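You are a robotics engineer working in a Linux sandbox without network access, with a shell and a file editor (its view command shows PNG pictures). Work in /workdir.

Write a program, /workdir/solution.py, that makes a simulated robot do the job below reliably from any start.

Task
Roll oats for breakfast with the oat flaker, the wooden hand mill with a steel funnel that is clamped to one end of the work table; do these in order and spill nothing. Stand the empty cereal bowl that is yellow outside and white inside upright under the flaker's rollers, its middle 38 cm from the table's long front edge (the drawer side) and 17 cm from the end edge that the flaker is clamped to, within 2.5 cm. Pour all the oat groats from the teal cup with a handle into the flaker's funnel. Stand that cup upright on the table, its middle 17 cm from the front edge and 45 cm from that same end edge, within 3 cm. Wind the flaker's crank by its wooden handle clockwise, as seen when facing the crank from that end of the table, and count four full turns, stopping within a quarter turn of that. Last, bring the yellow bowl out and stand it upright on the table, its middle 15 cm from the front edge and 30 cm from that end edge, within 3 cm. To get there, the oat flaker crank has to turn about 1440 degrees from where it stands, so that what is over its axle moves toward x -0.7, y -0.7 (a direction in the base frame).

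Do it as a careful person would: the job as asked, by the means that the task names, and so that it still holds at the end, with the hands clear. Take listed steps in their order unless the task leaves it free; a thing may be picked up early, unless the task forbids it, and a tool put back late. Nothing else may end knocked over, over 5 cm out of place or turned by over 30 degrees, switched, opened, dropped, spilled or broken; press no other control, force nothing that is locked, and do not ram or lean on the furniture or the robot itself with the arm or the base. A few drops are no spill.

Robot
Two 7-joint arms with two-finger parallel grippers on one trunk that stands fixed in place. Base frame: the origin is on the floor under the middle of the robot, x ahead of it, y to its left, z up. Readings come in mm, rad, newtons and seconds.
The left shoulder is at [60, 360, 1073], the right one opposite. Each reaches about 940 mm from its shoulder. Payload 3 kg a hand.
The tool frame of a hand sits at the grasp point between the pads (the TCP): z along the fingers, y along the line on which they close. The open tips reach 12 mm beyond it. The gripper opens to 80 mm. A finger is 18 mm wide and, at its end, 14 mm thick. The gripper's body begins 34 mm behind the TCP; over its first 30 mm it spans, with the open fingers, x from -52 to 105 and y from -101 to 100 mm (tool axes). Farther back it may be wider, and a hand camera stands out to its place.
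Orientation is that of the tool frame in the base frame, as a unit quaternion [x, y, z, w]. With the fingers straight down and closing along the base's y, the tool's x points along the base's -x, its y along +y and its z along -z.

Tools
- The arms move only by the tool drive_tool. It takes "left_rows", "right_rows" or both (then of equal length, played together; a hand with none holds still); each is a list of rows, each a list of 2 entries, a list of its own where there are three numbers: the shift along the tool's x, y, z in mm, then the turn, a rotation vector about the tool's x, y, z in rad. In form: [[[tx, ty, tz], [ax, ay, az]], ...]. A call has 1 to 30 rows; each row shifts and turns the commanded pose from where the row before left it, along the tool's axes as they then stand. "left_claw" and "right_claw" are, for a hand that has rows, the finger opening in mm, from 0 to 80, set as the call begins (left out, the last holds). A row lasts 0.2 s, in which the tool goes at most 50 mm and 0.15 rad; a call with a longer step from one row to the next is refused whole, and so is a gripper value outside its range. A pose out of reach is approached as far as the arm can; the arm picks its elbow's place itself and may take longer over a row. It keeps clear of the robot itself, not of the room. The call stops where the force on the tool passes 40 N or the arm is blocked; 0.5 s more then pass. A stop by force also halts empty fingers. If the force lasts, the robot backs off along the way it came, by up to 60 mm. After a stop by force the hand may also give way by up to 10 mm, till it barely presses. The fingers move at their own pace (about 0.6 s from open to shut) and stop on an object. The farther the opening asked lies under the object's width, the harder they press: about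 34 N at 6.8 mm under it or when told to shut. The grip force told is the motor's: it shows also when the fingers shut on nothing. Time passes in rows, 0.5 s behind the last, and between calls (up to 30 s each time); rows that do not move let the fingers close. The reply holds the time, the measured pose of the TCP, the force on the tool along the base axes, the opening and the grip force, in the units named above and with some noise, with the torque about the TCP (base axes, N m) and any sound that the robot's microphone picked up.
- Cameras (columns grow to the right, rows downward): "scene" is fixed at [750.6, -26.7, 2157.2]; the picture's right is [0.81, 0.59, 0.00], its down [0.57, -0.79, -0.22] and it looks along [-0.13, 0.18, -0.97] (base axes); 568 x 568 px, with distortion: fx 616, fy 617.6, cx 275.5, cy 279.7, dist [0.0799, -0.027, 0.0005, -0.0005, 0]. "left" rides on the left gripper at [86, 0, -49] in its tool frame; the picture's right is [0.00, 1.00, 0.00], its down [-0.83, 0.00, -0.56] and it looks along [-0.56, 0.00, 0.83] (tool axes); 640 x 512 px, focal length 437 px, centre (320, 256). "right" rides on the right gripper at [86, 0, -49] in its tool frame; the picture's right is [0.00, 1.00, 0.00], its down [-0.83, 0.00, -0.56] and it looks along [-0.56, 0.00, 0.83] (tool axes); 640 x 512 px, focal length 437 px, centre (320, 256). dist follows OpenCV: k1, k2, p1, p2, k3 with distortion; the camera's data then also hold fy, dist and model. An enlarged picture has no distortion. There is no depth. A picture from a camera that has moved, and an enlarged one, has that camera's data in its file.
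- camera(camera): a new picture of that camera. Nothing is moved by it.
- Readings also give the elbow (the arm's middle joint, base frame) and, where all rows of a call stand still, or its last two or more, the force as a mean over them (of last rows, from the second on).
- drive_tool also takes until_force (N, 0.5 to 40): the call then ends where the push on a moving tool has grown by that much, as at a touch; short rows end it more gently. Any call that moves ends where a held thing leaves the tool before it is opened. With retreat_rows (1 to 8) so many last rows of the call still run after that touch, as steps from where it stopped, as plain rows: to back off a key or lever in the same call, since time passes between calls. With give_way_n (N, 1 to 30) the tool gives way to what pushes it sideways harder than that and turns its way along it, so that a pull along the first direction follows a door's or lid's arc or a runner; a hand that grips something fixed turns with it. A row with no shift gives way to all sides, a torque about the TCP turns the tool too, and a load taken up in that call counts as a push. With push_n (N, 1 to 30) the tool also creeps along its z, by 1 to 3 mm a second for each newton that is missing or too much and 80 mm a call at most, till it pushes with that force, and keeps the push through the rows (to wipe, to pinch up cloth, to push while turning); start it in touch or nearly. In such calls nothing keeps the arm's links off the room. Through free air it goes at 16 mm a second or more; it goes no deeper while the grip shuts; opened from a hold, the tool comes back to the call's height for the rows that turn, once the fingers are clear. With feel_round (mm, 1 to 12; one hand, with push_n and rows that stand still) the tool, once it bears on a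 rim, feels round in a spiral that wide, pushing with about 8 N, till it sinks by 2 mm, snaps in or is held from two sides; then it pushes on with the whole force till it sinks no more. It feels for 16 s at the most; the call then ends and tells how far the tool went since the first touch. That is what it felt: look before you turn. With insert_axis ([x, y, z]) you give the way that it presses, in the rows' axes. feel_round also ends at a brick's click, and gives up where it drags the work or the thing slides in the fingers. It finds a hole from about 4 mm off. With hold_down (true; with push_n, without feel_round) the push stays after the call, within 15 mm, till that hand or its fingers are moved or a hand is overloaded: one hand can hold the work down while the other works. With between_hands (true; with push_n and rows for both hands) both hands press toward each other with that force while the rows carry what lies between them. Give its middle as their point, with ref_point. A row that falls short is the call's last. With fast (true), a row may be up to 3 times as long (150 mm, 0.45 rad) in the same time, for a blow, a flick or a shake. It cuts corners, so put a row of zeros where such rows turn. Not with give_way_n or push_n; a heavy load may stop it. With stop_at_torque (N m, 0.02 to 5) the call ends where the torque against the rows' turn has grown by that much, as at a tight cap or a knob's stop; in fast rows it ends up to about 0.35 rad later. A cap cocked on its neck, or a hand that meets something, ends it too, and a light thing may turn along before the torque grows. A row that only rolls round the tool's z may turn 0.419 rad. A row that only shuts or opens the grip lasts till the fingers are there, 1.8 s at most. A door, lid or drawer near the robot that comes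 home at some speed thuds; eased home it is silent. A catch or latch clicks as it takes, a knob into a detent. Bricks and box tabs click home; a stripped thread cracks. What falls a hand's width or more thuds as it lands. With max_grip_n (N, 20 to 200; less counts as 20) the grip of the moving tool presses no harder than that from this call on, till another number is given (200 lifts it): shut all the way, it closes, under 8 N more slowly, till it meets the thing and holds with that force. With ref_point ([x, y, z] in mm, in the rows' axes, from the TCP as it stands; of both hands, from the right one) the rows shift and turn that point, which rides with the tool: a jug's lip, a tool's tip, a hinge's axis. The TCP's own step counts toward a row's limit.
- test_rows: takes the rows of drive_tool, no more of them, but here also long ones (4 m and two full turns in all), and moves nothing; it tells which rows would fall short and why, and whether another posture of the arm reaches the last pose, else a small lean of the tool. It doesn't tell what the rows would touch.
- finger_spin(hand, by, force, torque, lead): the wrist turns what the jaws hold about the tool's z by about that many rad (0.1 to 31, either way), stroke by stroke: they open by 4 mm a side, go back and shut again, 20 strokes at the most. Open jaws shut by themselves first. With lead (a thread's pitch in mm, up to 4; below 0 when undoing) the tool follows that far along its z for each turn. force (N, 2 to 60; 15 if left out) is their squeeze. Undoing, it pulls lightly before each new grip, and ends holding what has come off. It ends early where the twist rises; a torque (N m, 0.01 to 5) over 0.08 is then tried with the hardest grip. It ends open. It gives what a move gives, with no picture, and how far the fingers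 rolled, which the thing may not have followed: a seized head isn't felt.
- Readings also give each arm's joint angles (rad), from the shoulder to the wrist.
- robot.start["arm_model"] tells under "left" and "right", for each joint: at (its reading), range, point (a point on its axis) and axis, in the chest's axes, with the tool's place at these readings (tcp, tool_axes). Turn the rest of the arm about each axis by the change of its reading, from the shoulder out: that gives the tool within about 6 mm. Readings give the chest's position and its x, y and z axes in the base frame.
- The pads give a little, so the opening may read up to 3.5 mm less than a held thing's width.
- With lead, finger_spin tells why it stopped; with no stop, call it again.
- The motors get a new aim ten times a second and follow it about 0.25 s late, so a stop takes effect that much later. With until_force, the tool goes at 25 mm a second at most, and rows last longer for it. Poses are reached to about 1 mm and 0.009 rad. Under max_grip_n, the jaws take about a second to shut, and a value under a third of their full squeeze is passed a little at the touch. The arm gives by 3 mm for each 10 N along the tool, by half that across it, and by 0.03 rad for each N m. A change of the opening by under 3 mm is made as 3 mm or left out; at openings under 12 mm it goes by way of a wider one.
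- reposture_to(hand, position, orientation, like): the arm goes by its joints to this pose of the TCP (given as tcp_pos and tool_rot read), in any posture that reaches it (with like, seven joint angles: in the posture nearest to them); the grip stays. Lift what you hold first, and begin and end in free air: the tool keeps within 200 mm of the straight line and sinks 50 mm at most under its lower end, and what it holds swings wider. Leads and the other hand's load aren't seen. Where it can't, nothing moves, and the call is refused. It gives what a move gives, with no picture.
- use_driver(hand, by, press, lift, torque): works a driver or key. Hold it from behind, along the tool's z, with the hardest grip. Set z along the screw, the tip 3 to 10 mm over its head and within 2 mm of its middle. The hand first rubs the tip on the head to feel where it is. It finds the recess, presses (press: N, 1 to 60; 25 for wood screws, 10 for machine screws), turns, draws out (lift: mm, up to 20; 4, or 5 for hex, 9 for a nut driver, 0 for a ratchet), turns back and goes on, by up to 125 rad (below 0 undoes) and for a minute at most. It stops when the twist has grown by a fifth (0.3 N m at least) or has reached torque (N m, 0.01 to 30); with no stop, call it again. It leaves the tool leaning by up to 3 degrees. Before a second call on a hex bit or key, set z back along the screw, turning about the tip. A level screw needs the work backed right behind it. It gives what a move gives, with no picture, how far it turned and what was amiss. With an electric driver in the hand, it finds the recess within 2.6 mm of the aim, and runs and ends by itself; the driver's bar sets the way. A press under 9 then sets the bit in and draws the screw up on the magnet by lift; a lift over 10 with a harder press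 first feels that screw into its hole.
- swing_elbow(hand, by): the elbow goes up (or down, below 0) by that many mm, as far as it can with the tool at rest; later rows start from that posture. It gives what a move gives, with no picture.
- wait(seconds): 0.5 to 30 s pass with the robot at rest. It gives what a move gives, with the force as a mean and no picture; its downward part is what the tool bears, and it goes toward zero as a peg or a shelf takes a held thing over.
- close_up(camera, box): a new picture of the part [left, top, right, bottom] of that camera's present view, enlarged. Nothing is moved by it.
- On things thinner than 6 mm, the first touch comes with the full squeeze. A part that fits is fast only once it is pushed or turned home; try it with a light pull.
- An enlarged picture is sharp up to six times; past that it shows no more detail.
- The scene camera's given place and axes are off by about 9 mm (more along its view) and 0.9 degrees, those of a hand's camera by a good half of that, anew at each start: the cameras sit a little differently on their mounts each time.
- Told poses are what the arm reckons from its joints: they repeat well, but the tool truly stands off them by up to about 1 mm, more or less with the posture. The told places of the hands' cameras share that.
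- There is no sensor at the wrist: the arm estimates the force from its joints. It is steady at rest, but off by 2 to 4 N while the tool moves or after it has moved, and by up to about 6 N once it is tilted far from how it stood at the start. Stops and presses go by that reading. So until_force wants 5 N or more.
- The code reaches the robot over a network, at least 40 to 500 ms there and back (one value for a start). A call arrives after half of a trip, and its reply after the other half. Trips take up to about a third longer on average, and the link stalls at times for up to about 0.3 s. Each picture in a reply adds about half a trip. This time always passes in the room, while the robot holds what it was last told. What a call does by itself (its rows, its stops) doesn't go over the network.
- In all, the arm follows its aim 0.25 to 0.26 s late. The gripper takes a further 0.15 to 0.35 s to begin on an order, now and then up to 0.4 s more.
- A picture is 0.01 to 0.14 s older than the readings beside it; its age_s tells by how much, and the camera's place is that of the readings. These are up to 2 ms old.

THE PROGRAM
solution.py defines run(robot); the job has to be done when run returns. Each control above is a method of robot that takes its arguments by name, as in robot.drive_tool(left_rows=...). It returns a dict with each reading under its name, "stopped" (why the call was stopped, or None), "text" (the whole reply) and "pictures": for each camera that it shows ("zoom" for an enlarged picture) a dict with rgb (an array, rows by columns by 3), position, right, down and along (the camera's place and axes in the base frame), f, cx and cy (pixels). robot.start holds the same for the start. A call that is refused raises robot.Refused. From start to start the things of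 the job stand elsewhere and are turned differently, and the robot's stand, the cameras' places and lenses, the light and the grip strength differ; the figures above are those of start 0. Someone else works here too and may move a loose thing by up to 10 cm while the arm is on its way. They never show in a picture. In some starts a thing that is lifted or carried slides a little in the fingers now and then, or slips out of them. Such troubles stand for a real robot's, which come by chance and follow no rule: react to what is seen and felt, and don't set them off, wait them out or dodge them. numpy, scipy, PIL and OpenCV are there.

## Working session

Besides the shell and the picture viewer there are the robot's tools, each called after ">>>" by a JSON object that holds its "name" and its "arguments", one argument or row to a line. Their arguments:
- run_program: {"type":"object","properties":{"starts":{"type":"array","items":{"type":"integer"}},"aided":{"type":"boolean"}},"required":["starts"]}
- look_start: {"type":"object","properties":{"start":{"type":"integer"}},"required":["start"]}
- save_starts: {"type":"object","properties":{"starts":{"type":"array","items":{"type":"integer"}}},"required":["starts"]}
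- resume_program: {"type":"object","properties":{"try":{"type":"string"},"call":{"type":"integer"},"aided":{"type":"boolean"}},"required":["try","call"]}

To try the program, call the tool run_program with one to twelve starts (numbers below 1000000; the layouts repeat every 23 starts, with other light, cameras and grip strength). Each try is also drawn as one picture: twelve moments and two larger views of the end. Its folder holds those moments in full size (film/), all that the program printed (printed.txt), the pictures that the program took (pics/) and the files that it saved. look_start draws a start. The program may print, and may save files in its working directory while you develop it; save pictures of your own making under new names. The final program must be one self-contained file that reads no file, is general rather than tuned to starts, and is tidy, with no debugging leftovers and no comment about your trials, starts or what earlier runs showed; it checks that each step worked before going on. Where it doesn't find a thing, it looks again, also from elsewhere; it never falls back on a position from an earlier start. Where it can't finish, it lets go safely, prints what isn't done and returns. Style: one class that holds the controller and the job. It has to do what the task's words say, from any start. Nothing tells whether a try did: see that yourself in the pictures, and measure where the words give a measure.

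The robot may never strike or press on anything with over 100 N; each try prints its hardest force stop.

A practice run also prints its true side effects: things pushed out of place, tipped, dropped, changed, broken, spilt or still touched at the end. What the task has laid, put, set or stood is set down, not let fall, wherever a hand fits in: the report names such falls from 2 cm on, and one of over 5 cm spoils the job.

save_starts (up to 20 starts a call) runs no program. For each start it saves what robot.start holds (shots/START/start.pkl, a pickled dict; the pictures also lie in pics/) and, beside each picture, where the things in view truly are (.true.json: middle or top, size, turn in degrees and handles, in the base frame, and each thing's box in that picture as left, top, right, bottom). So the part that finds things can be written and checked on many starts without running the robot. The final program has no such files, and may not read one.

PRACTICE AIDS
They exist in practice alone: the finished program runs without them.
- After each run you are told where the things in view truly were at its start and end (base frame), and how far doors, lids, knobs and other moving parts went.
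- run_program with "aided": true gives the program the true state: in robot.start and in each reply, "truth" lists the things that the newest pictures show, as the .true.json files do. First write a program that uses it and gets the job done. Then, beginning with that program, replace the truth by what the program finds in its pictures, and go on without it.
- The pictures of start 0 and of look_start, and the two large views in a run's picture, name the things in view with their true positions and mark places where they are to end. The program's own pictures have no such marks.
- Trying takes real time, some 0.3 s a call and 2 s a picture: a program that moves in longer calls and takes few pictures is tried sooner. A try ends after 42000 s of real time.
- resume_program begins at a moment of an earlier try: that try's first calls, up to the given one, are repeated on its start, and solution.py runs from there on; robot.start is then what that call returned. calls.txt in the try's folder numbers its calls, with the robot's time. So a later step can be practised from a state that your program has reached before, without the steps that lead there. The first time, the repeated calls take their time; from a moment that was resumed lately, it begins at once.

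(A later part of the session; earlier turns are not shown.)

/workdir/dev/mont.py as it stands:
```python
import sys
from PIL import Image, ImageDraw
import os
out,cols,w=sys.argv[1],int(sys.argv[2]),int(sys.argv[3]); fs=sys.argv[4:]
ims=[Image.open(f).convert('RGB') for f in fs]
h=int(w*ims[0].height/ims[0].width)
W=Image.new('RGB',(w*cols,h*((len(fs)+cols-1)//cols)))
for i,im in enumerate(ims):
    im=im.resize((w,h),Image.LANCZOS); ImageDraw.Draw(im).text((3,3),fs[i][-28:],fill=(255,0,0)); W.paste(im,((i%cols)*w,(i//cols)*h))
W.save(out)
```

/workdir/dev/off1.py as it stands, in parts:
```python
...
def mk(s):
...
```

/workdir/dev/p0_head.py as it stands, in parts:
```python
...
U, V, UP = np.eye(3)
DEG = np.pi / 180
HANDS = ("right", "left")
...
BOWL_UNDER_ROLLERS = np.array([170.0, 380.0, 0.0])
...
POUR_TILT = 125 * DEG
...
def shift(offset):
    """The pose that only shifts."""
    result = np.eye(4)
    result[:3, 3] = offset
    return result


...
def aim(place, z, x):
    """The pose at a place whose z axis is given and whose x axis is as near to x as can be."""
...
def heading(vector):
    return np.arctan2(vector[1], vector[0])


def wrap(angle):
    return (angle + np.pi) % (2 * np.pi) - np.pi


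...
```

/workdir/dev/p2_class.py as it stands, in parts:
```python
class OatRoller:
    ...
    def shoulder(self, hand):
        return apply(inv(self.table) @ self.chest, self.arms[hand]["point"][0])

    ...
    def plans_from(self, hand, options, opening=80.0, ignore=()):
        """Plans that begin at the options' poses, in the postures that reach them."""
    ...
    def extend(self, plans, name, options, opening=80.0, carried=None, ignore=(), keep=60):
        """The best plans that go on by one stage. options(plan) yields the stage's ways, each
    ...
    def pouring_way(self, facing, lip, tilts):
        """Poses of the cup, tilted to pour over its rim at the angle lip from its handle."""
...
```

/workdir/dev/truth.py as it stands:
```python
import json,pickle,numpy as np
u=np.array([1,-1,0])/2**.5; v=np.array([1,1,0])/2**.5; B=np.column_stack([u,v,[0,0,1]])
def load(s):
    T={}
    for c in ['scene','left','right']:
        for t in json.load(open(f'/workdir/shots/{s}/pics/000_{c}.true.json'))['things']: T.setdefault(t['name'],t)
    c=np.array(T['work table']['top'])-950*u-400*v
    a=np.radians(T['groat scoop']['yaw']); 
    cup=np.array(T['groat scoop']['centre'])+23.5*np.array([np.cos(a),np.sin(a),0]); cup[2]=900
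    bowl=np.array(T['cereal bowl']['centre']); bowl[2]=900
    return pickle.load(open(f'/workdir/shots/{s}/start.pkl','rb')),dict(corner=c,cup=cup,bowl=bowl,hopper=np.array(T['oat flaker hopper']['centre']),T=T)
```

```bash
cd /workdir/runs/006_start1; grep -v "cereal bowl \[166.53" printed.txt | head -62 | cut -c1-200;  python3 /workdir/dev/mont.py /tmp/a.png 6 320 $(ls pics/*right.png | grep -v 000_)
```

```text
True
rest t 3.0 [-263.89  417.61  524.9 ] [-0.26 -0.6   0.    1.7   0.01  2.   -0.61] F [0.1, 0.8, -0.6] w 80.1 0.0 None []
[ 0.82  0.13  0.2   2.07 -0.59  1.3   1.44] [[ -0.69  -0.61  -0.38  28.99]
 [ -0.45   0.78  -0.44 -35.66]
 [  0.56  -0.13  -0.81  62.17]
 [  0.     0.     0.     1.  ]]
True
pre t 9.2 [ 79.13 174.01 116.1 ] [ 0.72  0.13  0.29  2.07 -0.61  1.32  1.45] F [-0.5, 0.1, 0.1] w 80.1 0.1 None []
     cereal bowl [158.04 108.67  30.  ] 42.0 0 [900.0, 959.0] {}
     groat scoop [284.61 122.11  35.  ] -135.0 0 [900.0, 970.0] {}
True
at t 11.1 [127.   162.34  46.1 ] [ 0.76  0.18  0.15  2.2  -0.68  1.12  1.49] F [-1.3, 0.7, -0.6] w 36.3 0.1 None []
     cereal bowl [158.04 108.67  30.  ] 42.0 0 [900.0, 959.0] {}
     groat scoop [284.61 122.11  35.  ] -135.0 0 [900.0, 970.0] {}
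closed t 13.0 [127.07 162.13  46.5 ] [ 0.76  0.18  0.15  2.19 -0.69  1.13  1.49] F [-1.5, -0.6, 1.1] w 5.7 22.8 None []
     cereal bowl [160.87 110.09  31.  ] 46.0 2 [898.0, 963.0] {}
     groat scoop [284.61 122.11  35.  ] -135.0 0 [900.0, 970.0] {}
lifted t 14.2 [126.79 162.13  81.2 ] [ 0.76  0.12  0.16  2.18 -0.65  1.18  1.44] F [-1.1, 0.4, -3.2] w 5.4 23.0 None []
     cereal bowl [160.16 110.79  62.  ] 45.0 3 [927.0, 997.0] {}
     groat scoop [284.61 122.11  35.  ] -135.0 0 [900.0, 970.0] {}
over t 20.5 [169.92 317.55  80.4 ] [-0.53  0.86  1.24  1.99 -0.48  0.54 -1.63] F [-1.6, 1.8, -1.9] w 5.4 22.7 None []
     groat scoop [284.61 122.11  35.  ] -135.0 0 [900.0, 970.0] {}
     groat scoop [284.61 122.11  35.  ] -135.0 0 [900.0, 970.0] {}
low t 21.8 [169.57 317.62  54.2 ] [-0.5   0.88  1.19  2.   -0.51  0.49 -1.63] F [-0.2, 1.2, -2.8] w 5.4 22.9 None []
down t 23.6 [171.62 317.41  48.2 ] [-0.5   0.9   1.18  2.01 -0.52  0.46 -1.64] F [-0.6, 0.9, 0.2] w 5.7 23.5 stopped in row 6 (right hand): the force on the tool changed by as much as was asked; the c
[170.   317.88  46.02]
open t 25.3 [170.06 317.55  47.2 ] [-0.49  0.89  1.18  2.   -0.51  0.48 -1.64] F [-1.1, 1.0, 0.6] w 35.7 0.1 None []
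back t 26.9 [204.36 285.94 115.2 ] [-0.71  0.82  1.37  2.04 -0.44  0.64 -1.69] F [0.7, 1.7, -0.6] w 35.7 0.1 None []
     groat scoop [284.61 122.11  35.  ] -135.0 0 [900.0, 970.0] {}
[-0.72  0.79  1.36  2.06 -0.37  0.6  -1.74]
[ 1.18 -0.37 -1.28  2.6   1.08  0.93  0.82] [[  0.34   0.25   0.91 -49.85]
 [  0.59  -0.81  -0.     0.  ]
 [  0.73   0.53  -0.42  30.24]
 [  0.     0.     0.     1.  ]] 81.00000000000003 109.99999999999999
True
pre t 46.5 [333.83  30.61  93.5 ] [ 1.19 -0.37 -1.29  2.6   1.07  0.93  0.82] F [-0.4, 0.0, 0.8] w 79.5 0.0 None []
     groat scoop [284.61 122.11  35.  ] -135.0 0 [900.0, 970.0] {}
True
at t 48.4 [288.08  93.47  58.1 ] [ 1.74 -0.26 -1.64  2.55  1.36  0.86  0.67] F [-0.9, 1.4, 1.7] w 79.5 0.0 None []
     groat scoop [284.61 122.11  35.  ] -135.0 0 [900.0, 970.0] {}
closed t 50.6 [288.36  93.47  57.5 ] [ 1.74 -0.27 -1.65  2.55  1.36  0.85  0.68] F [-0.8, 2.2, 1.6] w 67.5 23.0 None []
     groat scoop [283.91 121.4   35.  ] -136.0 0 [900.0, 971.0] {}
raised t 56.2 [134.07 405.3  376.6 ] [ 1.16  0.53 -0.91  1.31  1.55  1.45  1.54] F [0.5, 0.7, -1.1] w 67.5 23.2 None []
     groat scoop [119.86 429.7  354.  ] -116.0 0 [1219.0, 1290.0] {}
tilt 30 t 59.9 [134.78 405.73 387.3 ] [ 1.37  0.53 -1.1   1.28  1.23  1.27  1.4 ] F [-1.1, 1.6, -1.7] w 67.5 22.8 None []
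tilt 50 t 61.8 [129.4  405.16 384.8 ] [ 1.58  0.54 -1.22  1.36  1.    1.06  1.31] F [-0.9, -0.1, -0.7] w 67.5 22.4 None []
tilt 60 t 63.2 [125.94 404.24 380.3 ] [ 1.69  0.57 -1.31  1.42  0.93  0.96  1.26] F [-0.8, 0.6, -0.8] w 67.5 22.8 None []
     groat scoop [134.   433.94 361.  ] -120.0 61 [1207.0, 1315.0] {}
tilt 70 t 64.7 [119.64 402.76 374.3 ] [ 1.79  0.61 -1.38  1.49  0.85  0.84  1.23] F [-1.8, 2.3, -0.6] w 67.5 22.7 None []
     groat scoop [131.17 432.53 358.  ] -121.0 71 [1207.0, 1310.0] {}
tilt 80 t 66.1 [113.99 401.91 366.1 ] [ 1.88  0.67 -1.44  1.56  0.8   0.71  1.19] F [-2.2, 1.7, 0.5] w 67.5 22.7 None []
     groat scoop [128.34 432.53 353.  ] -122.0 81 [1206.0, 1301.0] {}
tilt 88 t 67.3 [108.68 401.41 358.8 ] [ 1.93  0.73 -1.48  1.61  0.76  0.62  1.18] F [-2.3, 1.4, 0.3] w 67.5 22.8 None []
     groat scoop [124.1  432.53 349.  ] -124.0 89 [1206.0, 1292.0] {}
     groat scoop [124.1  432.53 349.  ] -124.0 89 [1206.0, 1292.0] {}
tilt 96 t 68.8 [102.82 400.07 357.9 ] [ 1.97  0.82 -1.53  1.65  0.74  0.55  1.15] F [-1.5, 3.0, -0.2] w 67.5 22.9 None []
     groat scoop [119.86 431.11 351.  ] -125.0 97 [1205.0, 1297.0] {}
tilt 104 t 70.1 [ 98.15 398.09 358.6 ] [ 2.    0.88 -1.56  1.69  0.71  0.47  1.14] F [-0.9, 2.4, 1.7] w 67.5 22.4 None []
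     groat scoop [115.61 429.7  355.  ] -126.0 104 [1205.0, 1304.0] {}
     groat scoop [115.61 429.7  355.  ] -126.0 104 [1205.0, 1304.0] {}
tilt 112 t 71.5 [ 92.   398.16 359.  ] [ 2.02  0.97 -1.58  1.72  0.68  0.39  1.13] F [-2.3, 2.3, -0.5] w 67.5 22.9 None []
     groat scoop [110.66 428.99 358.  ] -127.0 113 [1206.0, 1311.0] {}
```

View /tmp/a.png

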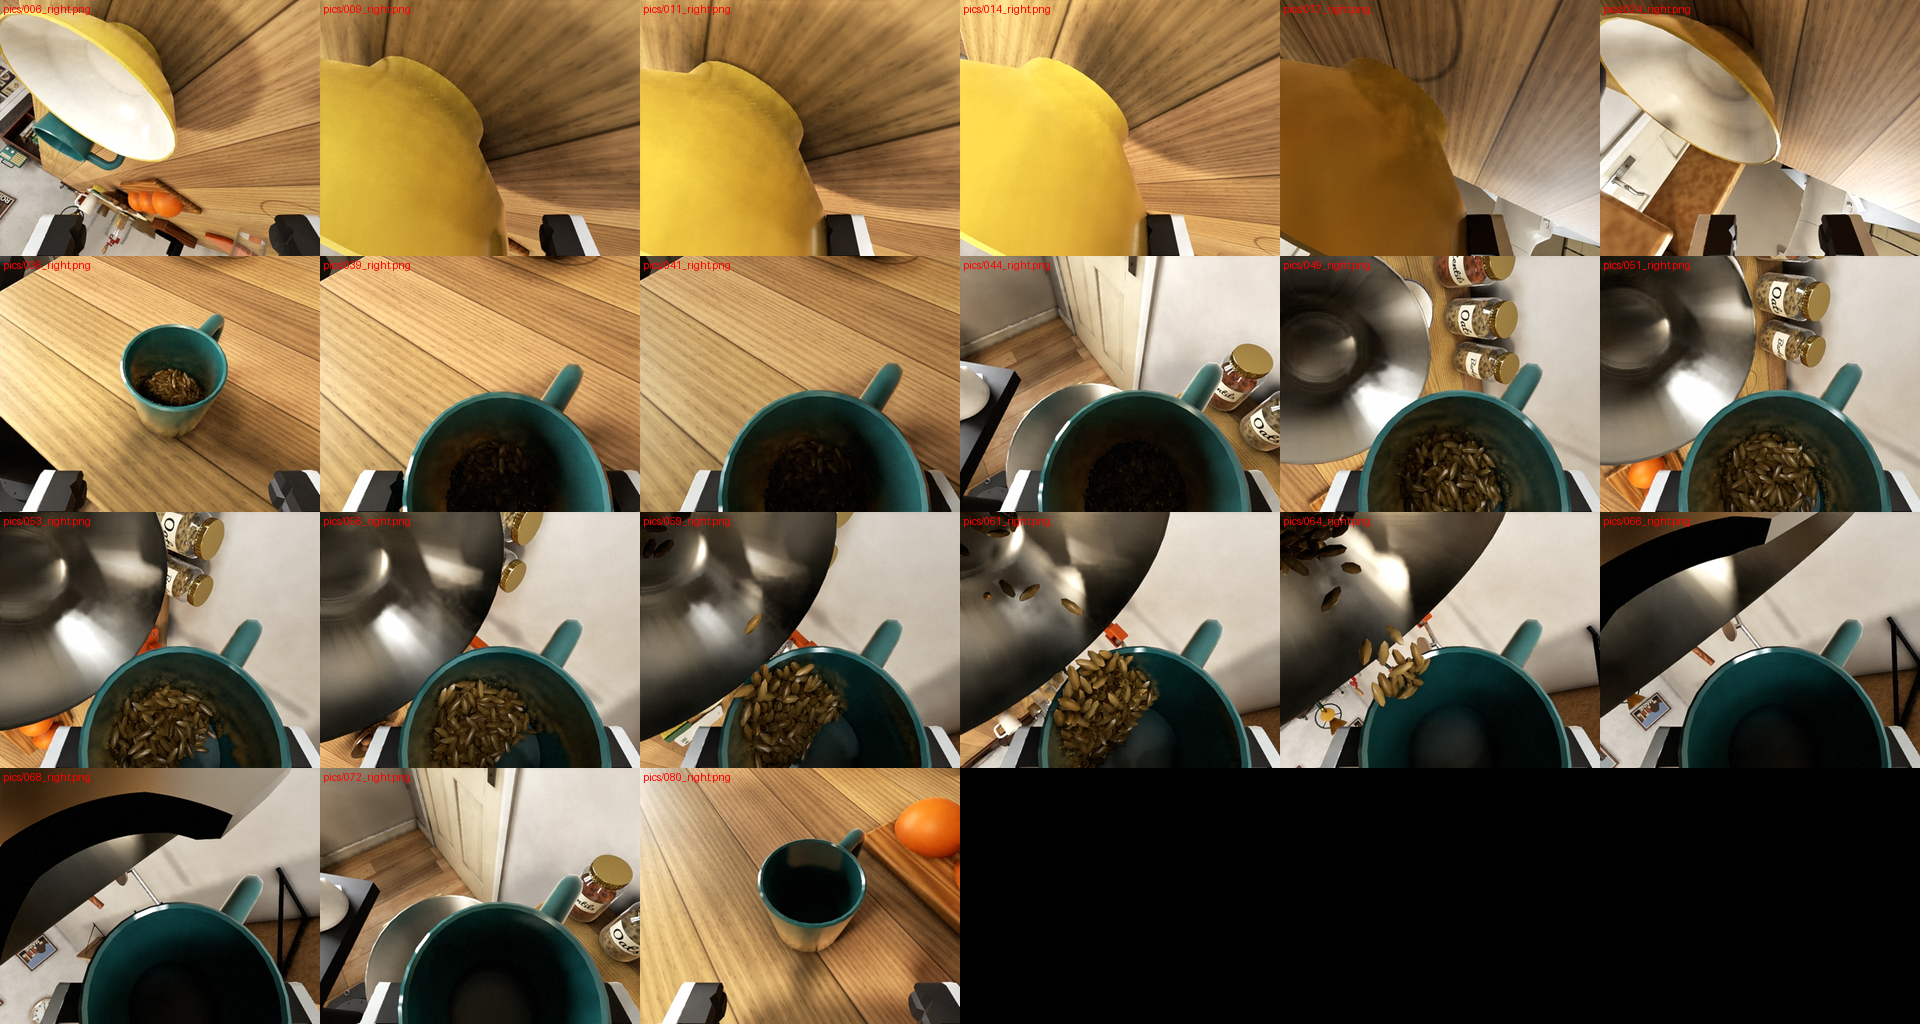

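```bash
cd /workdir; cat > dev/off2.py <<'E'
from off1 import *
for s in map(int,sys.argv[1:]):
    o=mk(s); o.things={'bowl':shift(BOWL_UNDER_ROLLERS)}
    for h in HANDS:
        opts=[]
        cup=np.eye(4)
        for slope in(15,25,35,45,60):
          for off in (0,):
            ahead=U; along=np.cos(slope*DEG)*ahead-np.sin(slope*DEG)*UP
            g=aim(UP*55-along*7,along,UP)
            for facing,lip in product(np.arange(0,360,15)*DEG,(10,-10,30,-30,50,-50,70,-70,90,-90)):
                opts.append(dict(pose=o.pouring_way(facing,lip*DEG,[0])[0]@g,grip=inv(g),facing=facing,lip=lip*DEG,slope=slope))
        p=o.plans_from(h,opts,66)
        def tips(plan):
            way = o.pouring_way(plan["facing"], plan["lip"], np.linspace(0, POUR_TILT, 9)[1:])
            return [(0, [pose @ inv(plan["grip"]) for pose in way], {})]
        p=o.extend(p,'tip',tips,66,None,keep=3000)
        sh=o.flaker-o.shoulder(h)
        print(s,h,'dist %.0f az %.0f'%(norm(sh[:2]),heading(sh)/DEG),len(p))
        for x in p[:3]: print('     %.2f'%x['cost'],x['slope'],'facing %.0f lip %.0f'%(wrap(x['facing'])/DEG,x['lip']/DEG),x['first'],x['joints'])
E
cd dev; export OMP_NUM_THREADS=1 OPENBLAS_NUM_THREADS=1; (python3 off2.py 0 4 12 22 > /tmp/o1 & python3 off2.py 1 15 20 6 > /tmp/o2; wait); cat /tmp/o1 /tmp/o2
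```

```text
0 right dist 943 az 88 0
0 left dist 694 az 39 120
     0.71 15 facing 120 lip 10 [ 1.08  0.74 -1.    1.17 -0.71  1.49 -1.55] [ 0.22  0.42 -0.47  1.23  1.07  1.62 -1.85]
     0.80 15 facing 120 lip 10 [ 0.51  0.55 -0.02  1.13 -1.27  1.77 -1.41] [-0.43  0.41  0.44  1.26  0.72  1.44 -1.73]
     0.83 15 facing -30 lip -10 [ 0.23  0.37 -0.63  1.47  1.5   1.66  1.34] [ 0.91  0.78 -1.09  0.98 -0.21  1.6   1.62]
4 right dist 862 az 78 9
     1.66 15 facing 45 lip -50 [ 0.8   0.6  -0.14  1.1  -1.23  0.67 -1.69] [ 0.04  0.83  0.83  0.98  0.46  0.72 -1.92]
     1.77 15 facing 45 lip -50 [ 1.33  0.85 -1.1   1.18 -0.31  0.4  -2.04] [ 0.48  0.72 -0.04  0.92  1.18  0.93 -2.11]
     1.78 15 facing 45 lip -50 [ 0.38  0.66  0.57  1.09 -1.65  0.88 -1.66] [-0.14  1.14  1.43  0.98 -0.35  0.71 -1.59]
4 left dist 768 az 26 54
     0.87 15 facing 90 lip 30 [ 0.73  0.59 -0.13  1.09 -1.25  1.38 -1.52] [-0.2   0.42  0.52  1.36  0.77  0.93 -1.83]
     0.89 15 facing 75 lip 30 [ 0.68  0.35 -0.11  1.45 -1.35  1.06 -1.46] [-0.1   0.57  0.37  1.08  0.79  1.28 -1.94]
     0.89 15 facing 90 lip 30 [ 1.27  0.85 -1.15  1.14 -0.52  1.09 -1.71] [ 0.52  0.42 -0.44  1.32  1.18  1.13 -1.95]
12 right dist 846 az 84 16
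     1.63 15 facing 45 lip -50 [ 0.96  0.61 -0.15  1.09 -1.24  0.82 -1.65] [ 0.08  0.71  0.86  1.2   0.52  0.52 -1.9 ]
     1.65 15 facing 60 lip -50 [ 0.87  0.47 -0.14  1.3  -1.32  0.47 -1.65] [ 0.15  0.83  0.78  0.92  0.56  0.92 -2.02]
     1.70 15 facing 45 lip -50 [ 0.53  0.67  0.59  1.08 -1.67  1.04 -1.63] [-0.14  1.09  1.43  1.21 -0.47  0.51 -1.39]
12 left dist 679 az 29 120
     0.68 15 facing 105 lip 10 [ 0.63  0.38  0.05  1.38 -1.3   1.67 -1.35] [-0.18  0.41  0.29  1.23  0.77  1.56 -1.82]
     0.72 15 facing 105 lip 10 [ 0.24  0.43  0.58  1.37 -1.49  1.8  -1.33] [-0.69  0.61  1.11  1.27  0.34  1.42 -1.63]
     0.73 15 facing 105 lip 10 [ 1.32  0.52 -0.92  1.4  -0.92  1.42 -1.45] [ 0.38  0.44 -0.49  1.21  1.07  1.72 -1.91]
22 right dist 747 az 84 60
     0.89 15 facing 15 lip -30 [ 1.07  0.58 -0.1   1.09 -1.26  1.48 -1.49] [ 0.18  0.3   0.45  1.51  0.86  0.85 -1.85]
     0.90 15 facing 30 lip -30 [ 1.04  0.33 -0.1   1.46 -1.35  1.16 -1.44] [ 0.28  0.42  0.28  1.3   0.9   1.19 -1.98]
     0.93 15 facing 30 lip -30 [ 0.62  0.36  0.43  1.46 -1.51  1.28 -1.42] [-0.19  0.57  0.97  1.33  0.5   1.04 -1.83]
22 left dist 636 az 22 200
     0.66 15 facing 75 lip 10 [-0.89 -0.66  1.3   2.02 -0.75  0.71 -1.58] [-0.51  0.84  1.31  1.04  0.08  1.8  -1.72]
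     0.68 15 facing 75 lip 10 [-0.18 -0.1   0.89  1.96 -1.34  1.15 -1.33] [-0.29  0.61  0.75  1.02  0.48  1.87 -1.91]
     0.68 15 facing 105 lip 10 [ 0.76  0.37  0.1   1.38 -1.28  1.84 -1.3 ] [ 0.06  0.16  0.13  1.57  0.88  1.43 -1.84]
1 right dist 743 az 91 44
     0.93 15 facing 45 lip -30 [ 1.14  0.23 -0.09  1.61 -1.4   1.   -1.42] [ 0.45  0.48  0.21  1.18  0.91  1.35 -2.04]
     0.96 15 facing 45 lip -30 [ 0.37  0.31  0.83  1.6  -1.62  1.19 -1.41] [-0.17  0.89  1.38  1.24  0.02  1.13 -1.68]
     1.12 15 facing 45 lip -30 [ 1.89  0.37 -1.01  1.62 -1.12  0.8  -1.49] [ 0.86  0.5  -0.4   1.16  1.2   1.49 -2.1 ]
1 left dist 545 az 25 396
     0.62 15 facing 105 lip -10 [-0.2  -0.03  1.03  1.88 -1.2   1.77 -1.21] [-0.47  0.45  0.79  1.22  0.47  2.08 -1.82]
     0.63 15 facing 90 lip 10 [-0.8  -0.91  1.17  2.15 -0.48  0.87 -1.69] [-0.6   0.06  0.66  1.67  0.8   1.72 -2.07]
     0.64 15 facing 105 lip -10 [ 0.48 -0.02  0.36  1.88 -1.22  1.79 -1.2 ] [ 0.04  0.37  0.06  1.19  0.68  2.19 -1.97]
15 right dist 642 az 92 152
     0.69 15 facing 15 lip -10 [ 1.25  0.27 -0.03  1.52 -1.27  1.68 -1.31] [ 0.6   0.25 -0.04  1.43  0.89  1.58 -1.9 ]
     0.70 15 facing 30 lip -10 [ 0.44  0.08  0.78  1.81 -1.4   1.43 -1.3 ] [ 0.03  0.52  0.79  1.18  0.52  1.71 -1.86]
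     0.72 15 facing 30 lip -10 [ 1.21  0.06 -0.02  1.81 -1.35  1.39 -1.31] [ 0.64  0.43 -0.13  1.14  0.9   1.87 -2.01]
15 left dist 510 az 15 488
     0.62 15 facing 105 lip -10 [-0.79 -0.81  1.37  1.88 -0.52  1.46 -1.53] [-0.85  0.34  1.3   1.55  0.49  1.87 -1.75]
     0.62 15 facing 90 lip -10 [ 0.05 -0.3   0.88  2.07 -1.06  1.54 -1.27] [-0.06  0.29  0.41  1.32  0.56  2.18 -2.01]
     0.63 15 facing 90 lip 10 [-0.63 -0.92  1.21  2.09 -0.47  1.11 -1.64] [-0.33 -0.17  0.49  1.9   0.93  1.66 -2.06]
20 right dist 892 az 88 0
20 left dist 663 az 35 147
     0.68 15 facing 105 lip 10 [ 0.6   0.23 -0.04  1.58 -1.3   1.54 -1.33] [-0.11  0.41  0.03  1.2   0.86  1.71 -1.91]
     0.68 15 facing 120 lip 10 [ 0.56  0.49  0.03  1.2  -1.27  1.85 -1.36] [-0.29  0.24  0.27  1.47  0.83  1.39 -1.78]
     0.70 15 facing 105 lip 10 [ 0.02  0.28  0.65  1.57 -1.45  1.67 -1.31] [-0.7   0.55  0.93  1.23  0.46  1.55 -1.75]
6 right dist 803 az 80 33
     1.20 15 facing 135 lip 30 [ 0.62  0.6  -0.44  1.13  1.57  1.33  1.53] [ 1.36  0.97 -1.27  0.94  0.08  1.11  1.56]
     1.49 15 facing 135 lip 30 [0.27 0.56 0.14 1.14 1.27 1.16 1.55] [ 1.12  0.73 -0.61  0.92 -0.55  1.17  1.78]
     1.64 15 facing 30 lip -50 [ 0.95  0.57 -0.15  1.13 -1.26  1.07 -1.57] [-0.07  0.49  0.88  1.52  0.71  0.25 -1.92]
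6 left dist 701 az 24 110
     0.88 15 facing 90 lip 30 [ 0.78  0.36 -0.08  1.42 -1.3   1.44 -1.39] [ 0.15  0.14  0.09  1.67  1.03  0.95 -1.97]
     0.90 15 facing 105 lip 30 [ 1.28  0.88 -1.12  1.02 -0.54  1.47 -1.64] [ 1.01  0.1  -0.74  1.78  1.09  0.7  -1.84]
     0.91 15 facing 75 lip 30 [ 0.73  0.16 -0.07  1.7  -1.4   1.13 -1.38] [ 0.18  0.26 -0.02  1.48  1.03  1.27 -2.1 ]
```

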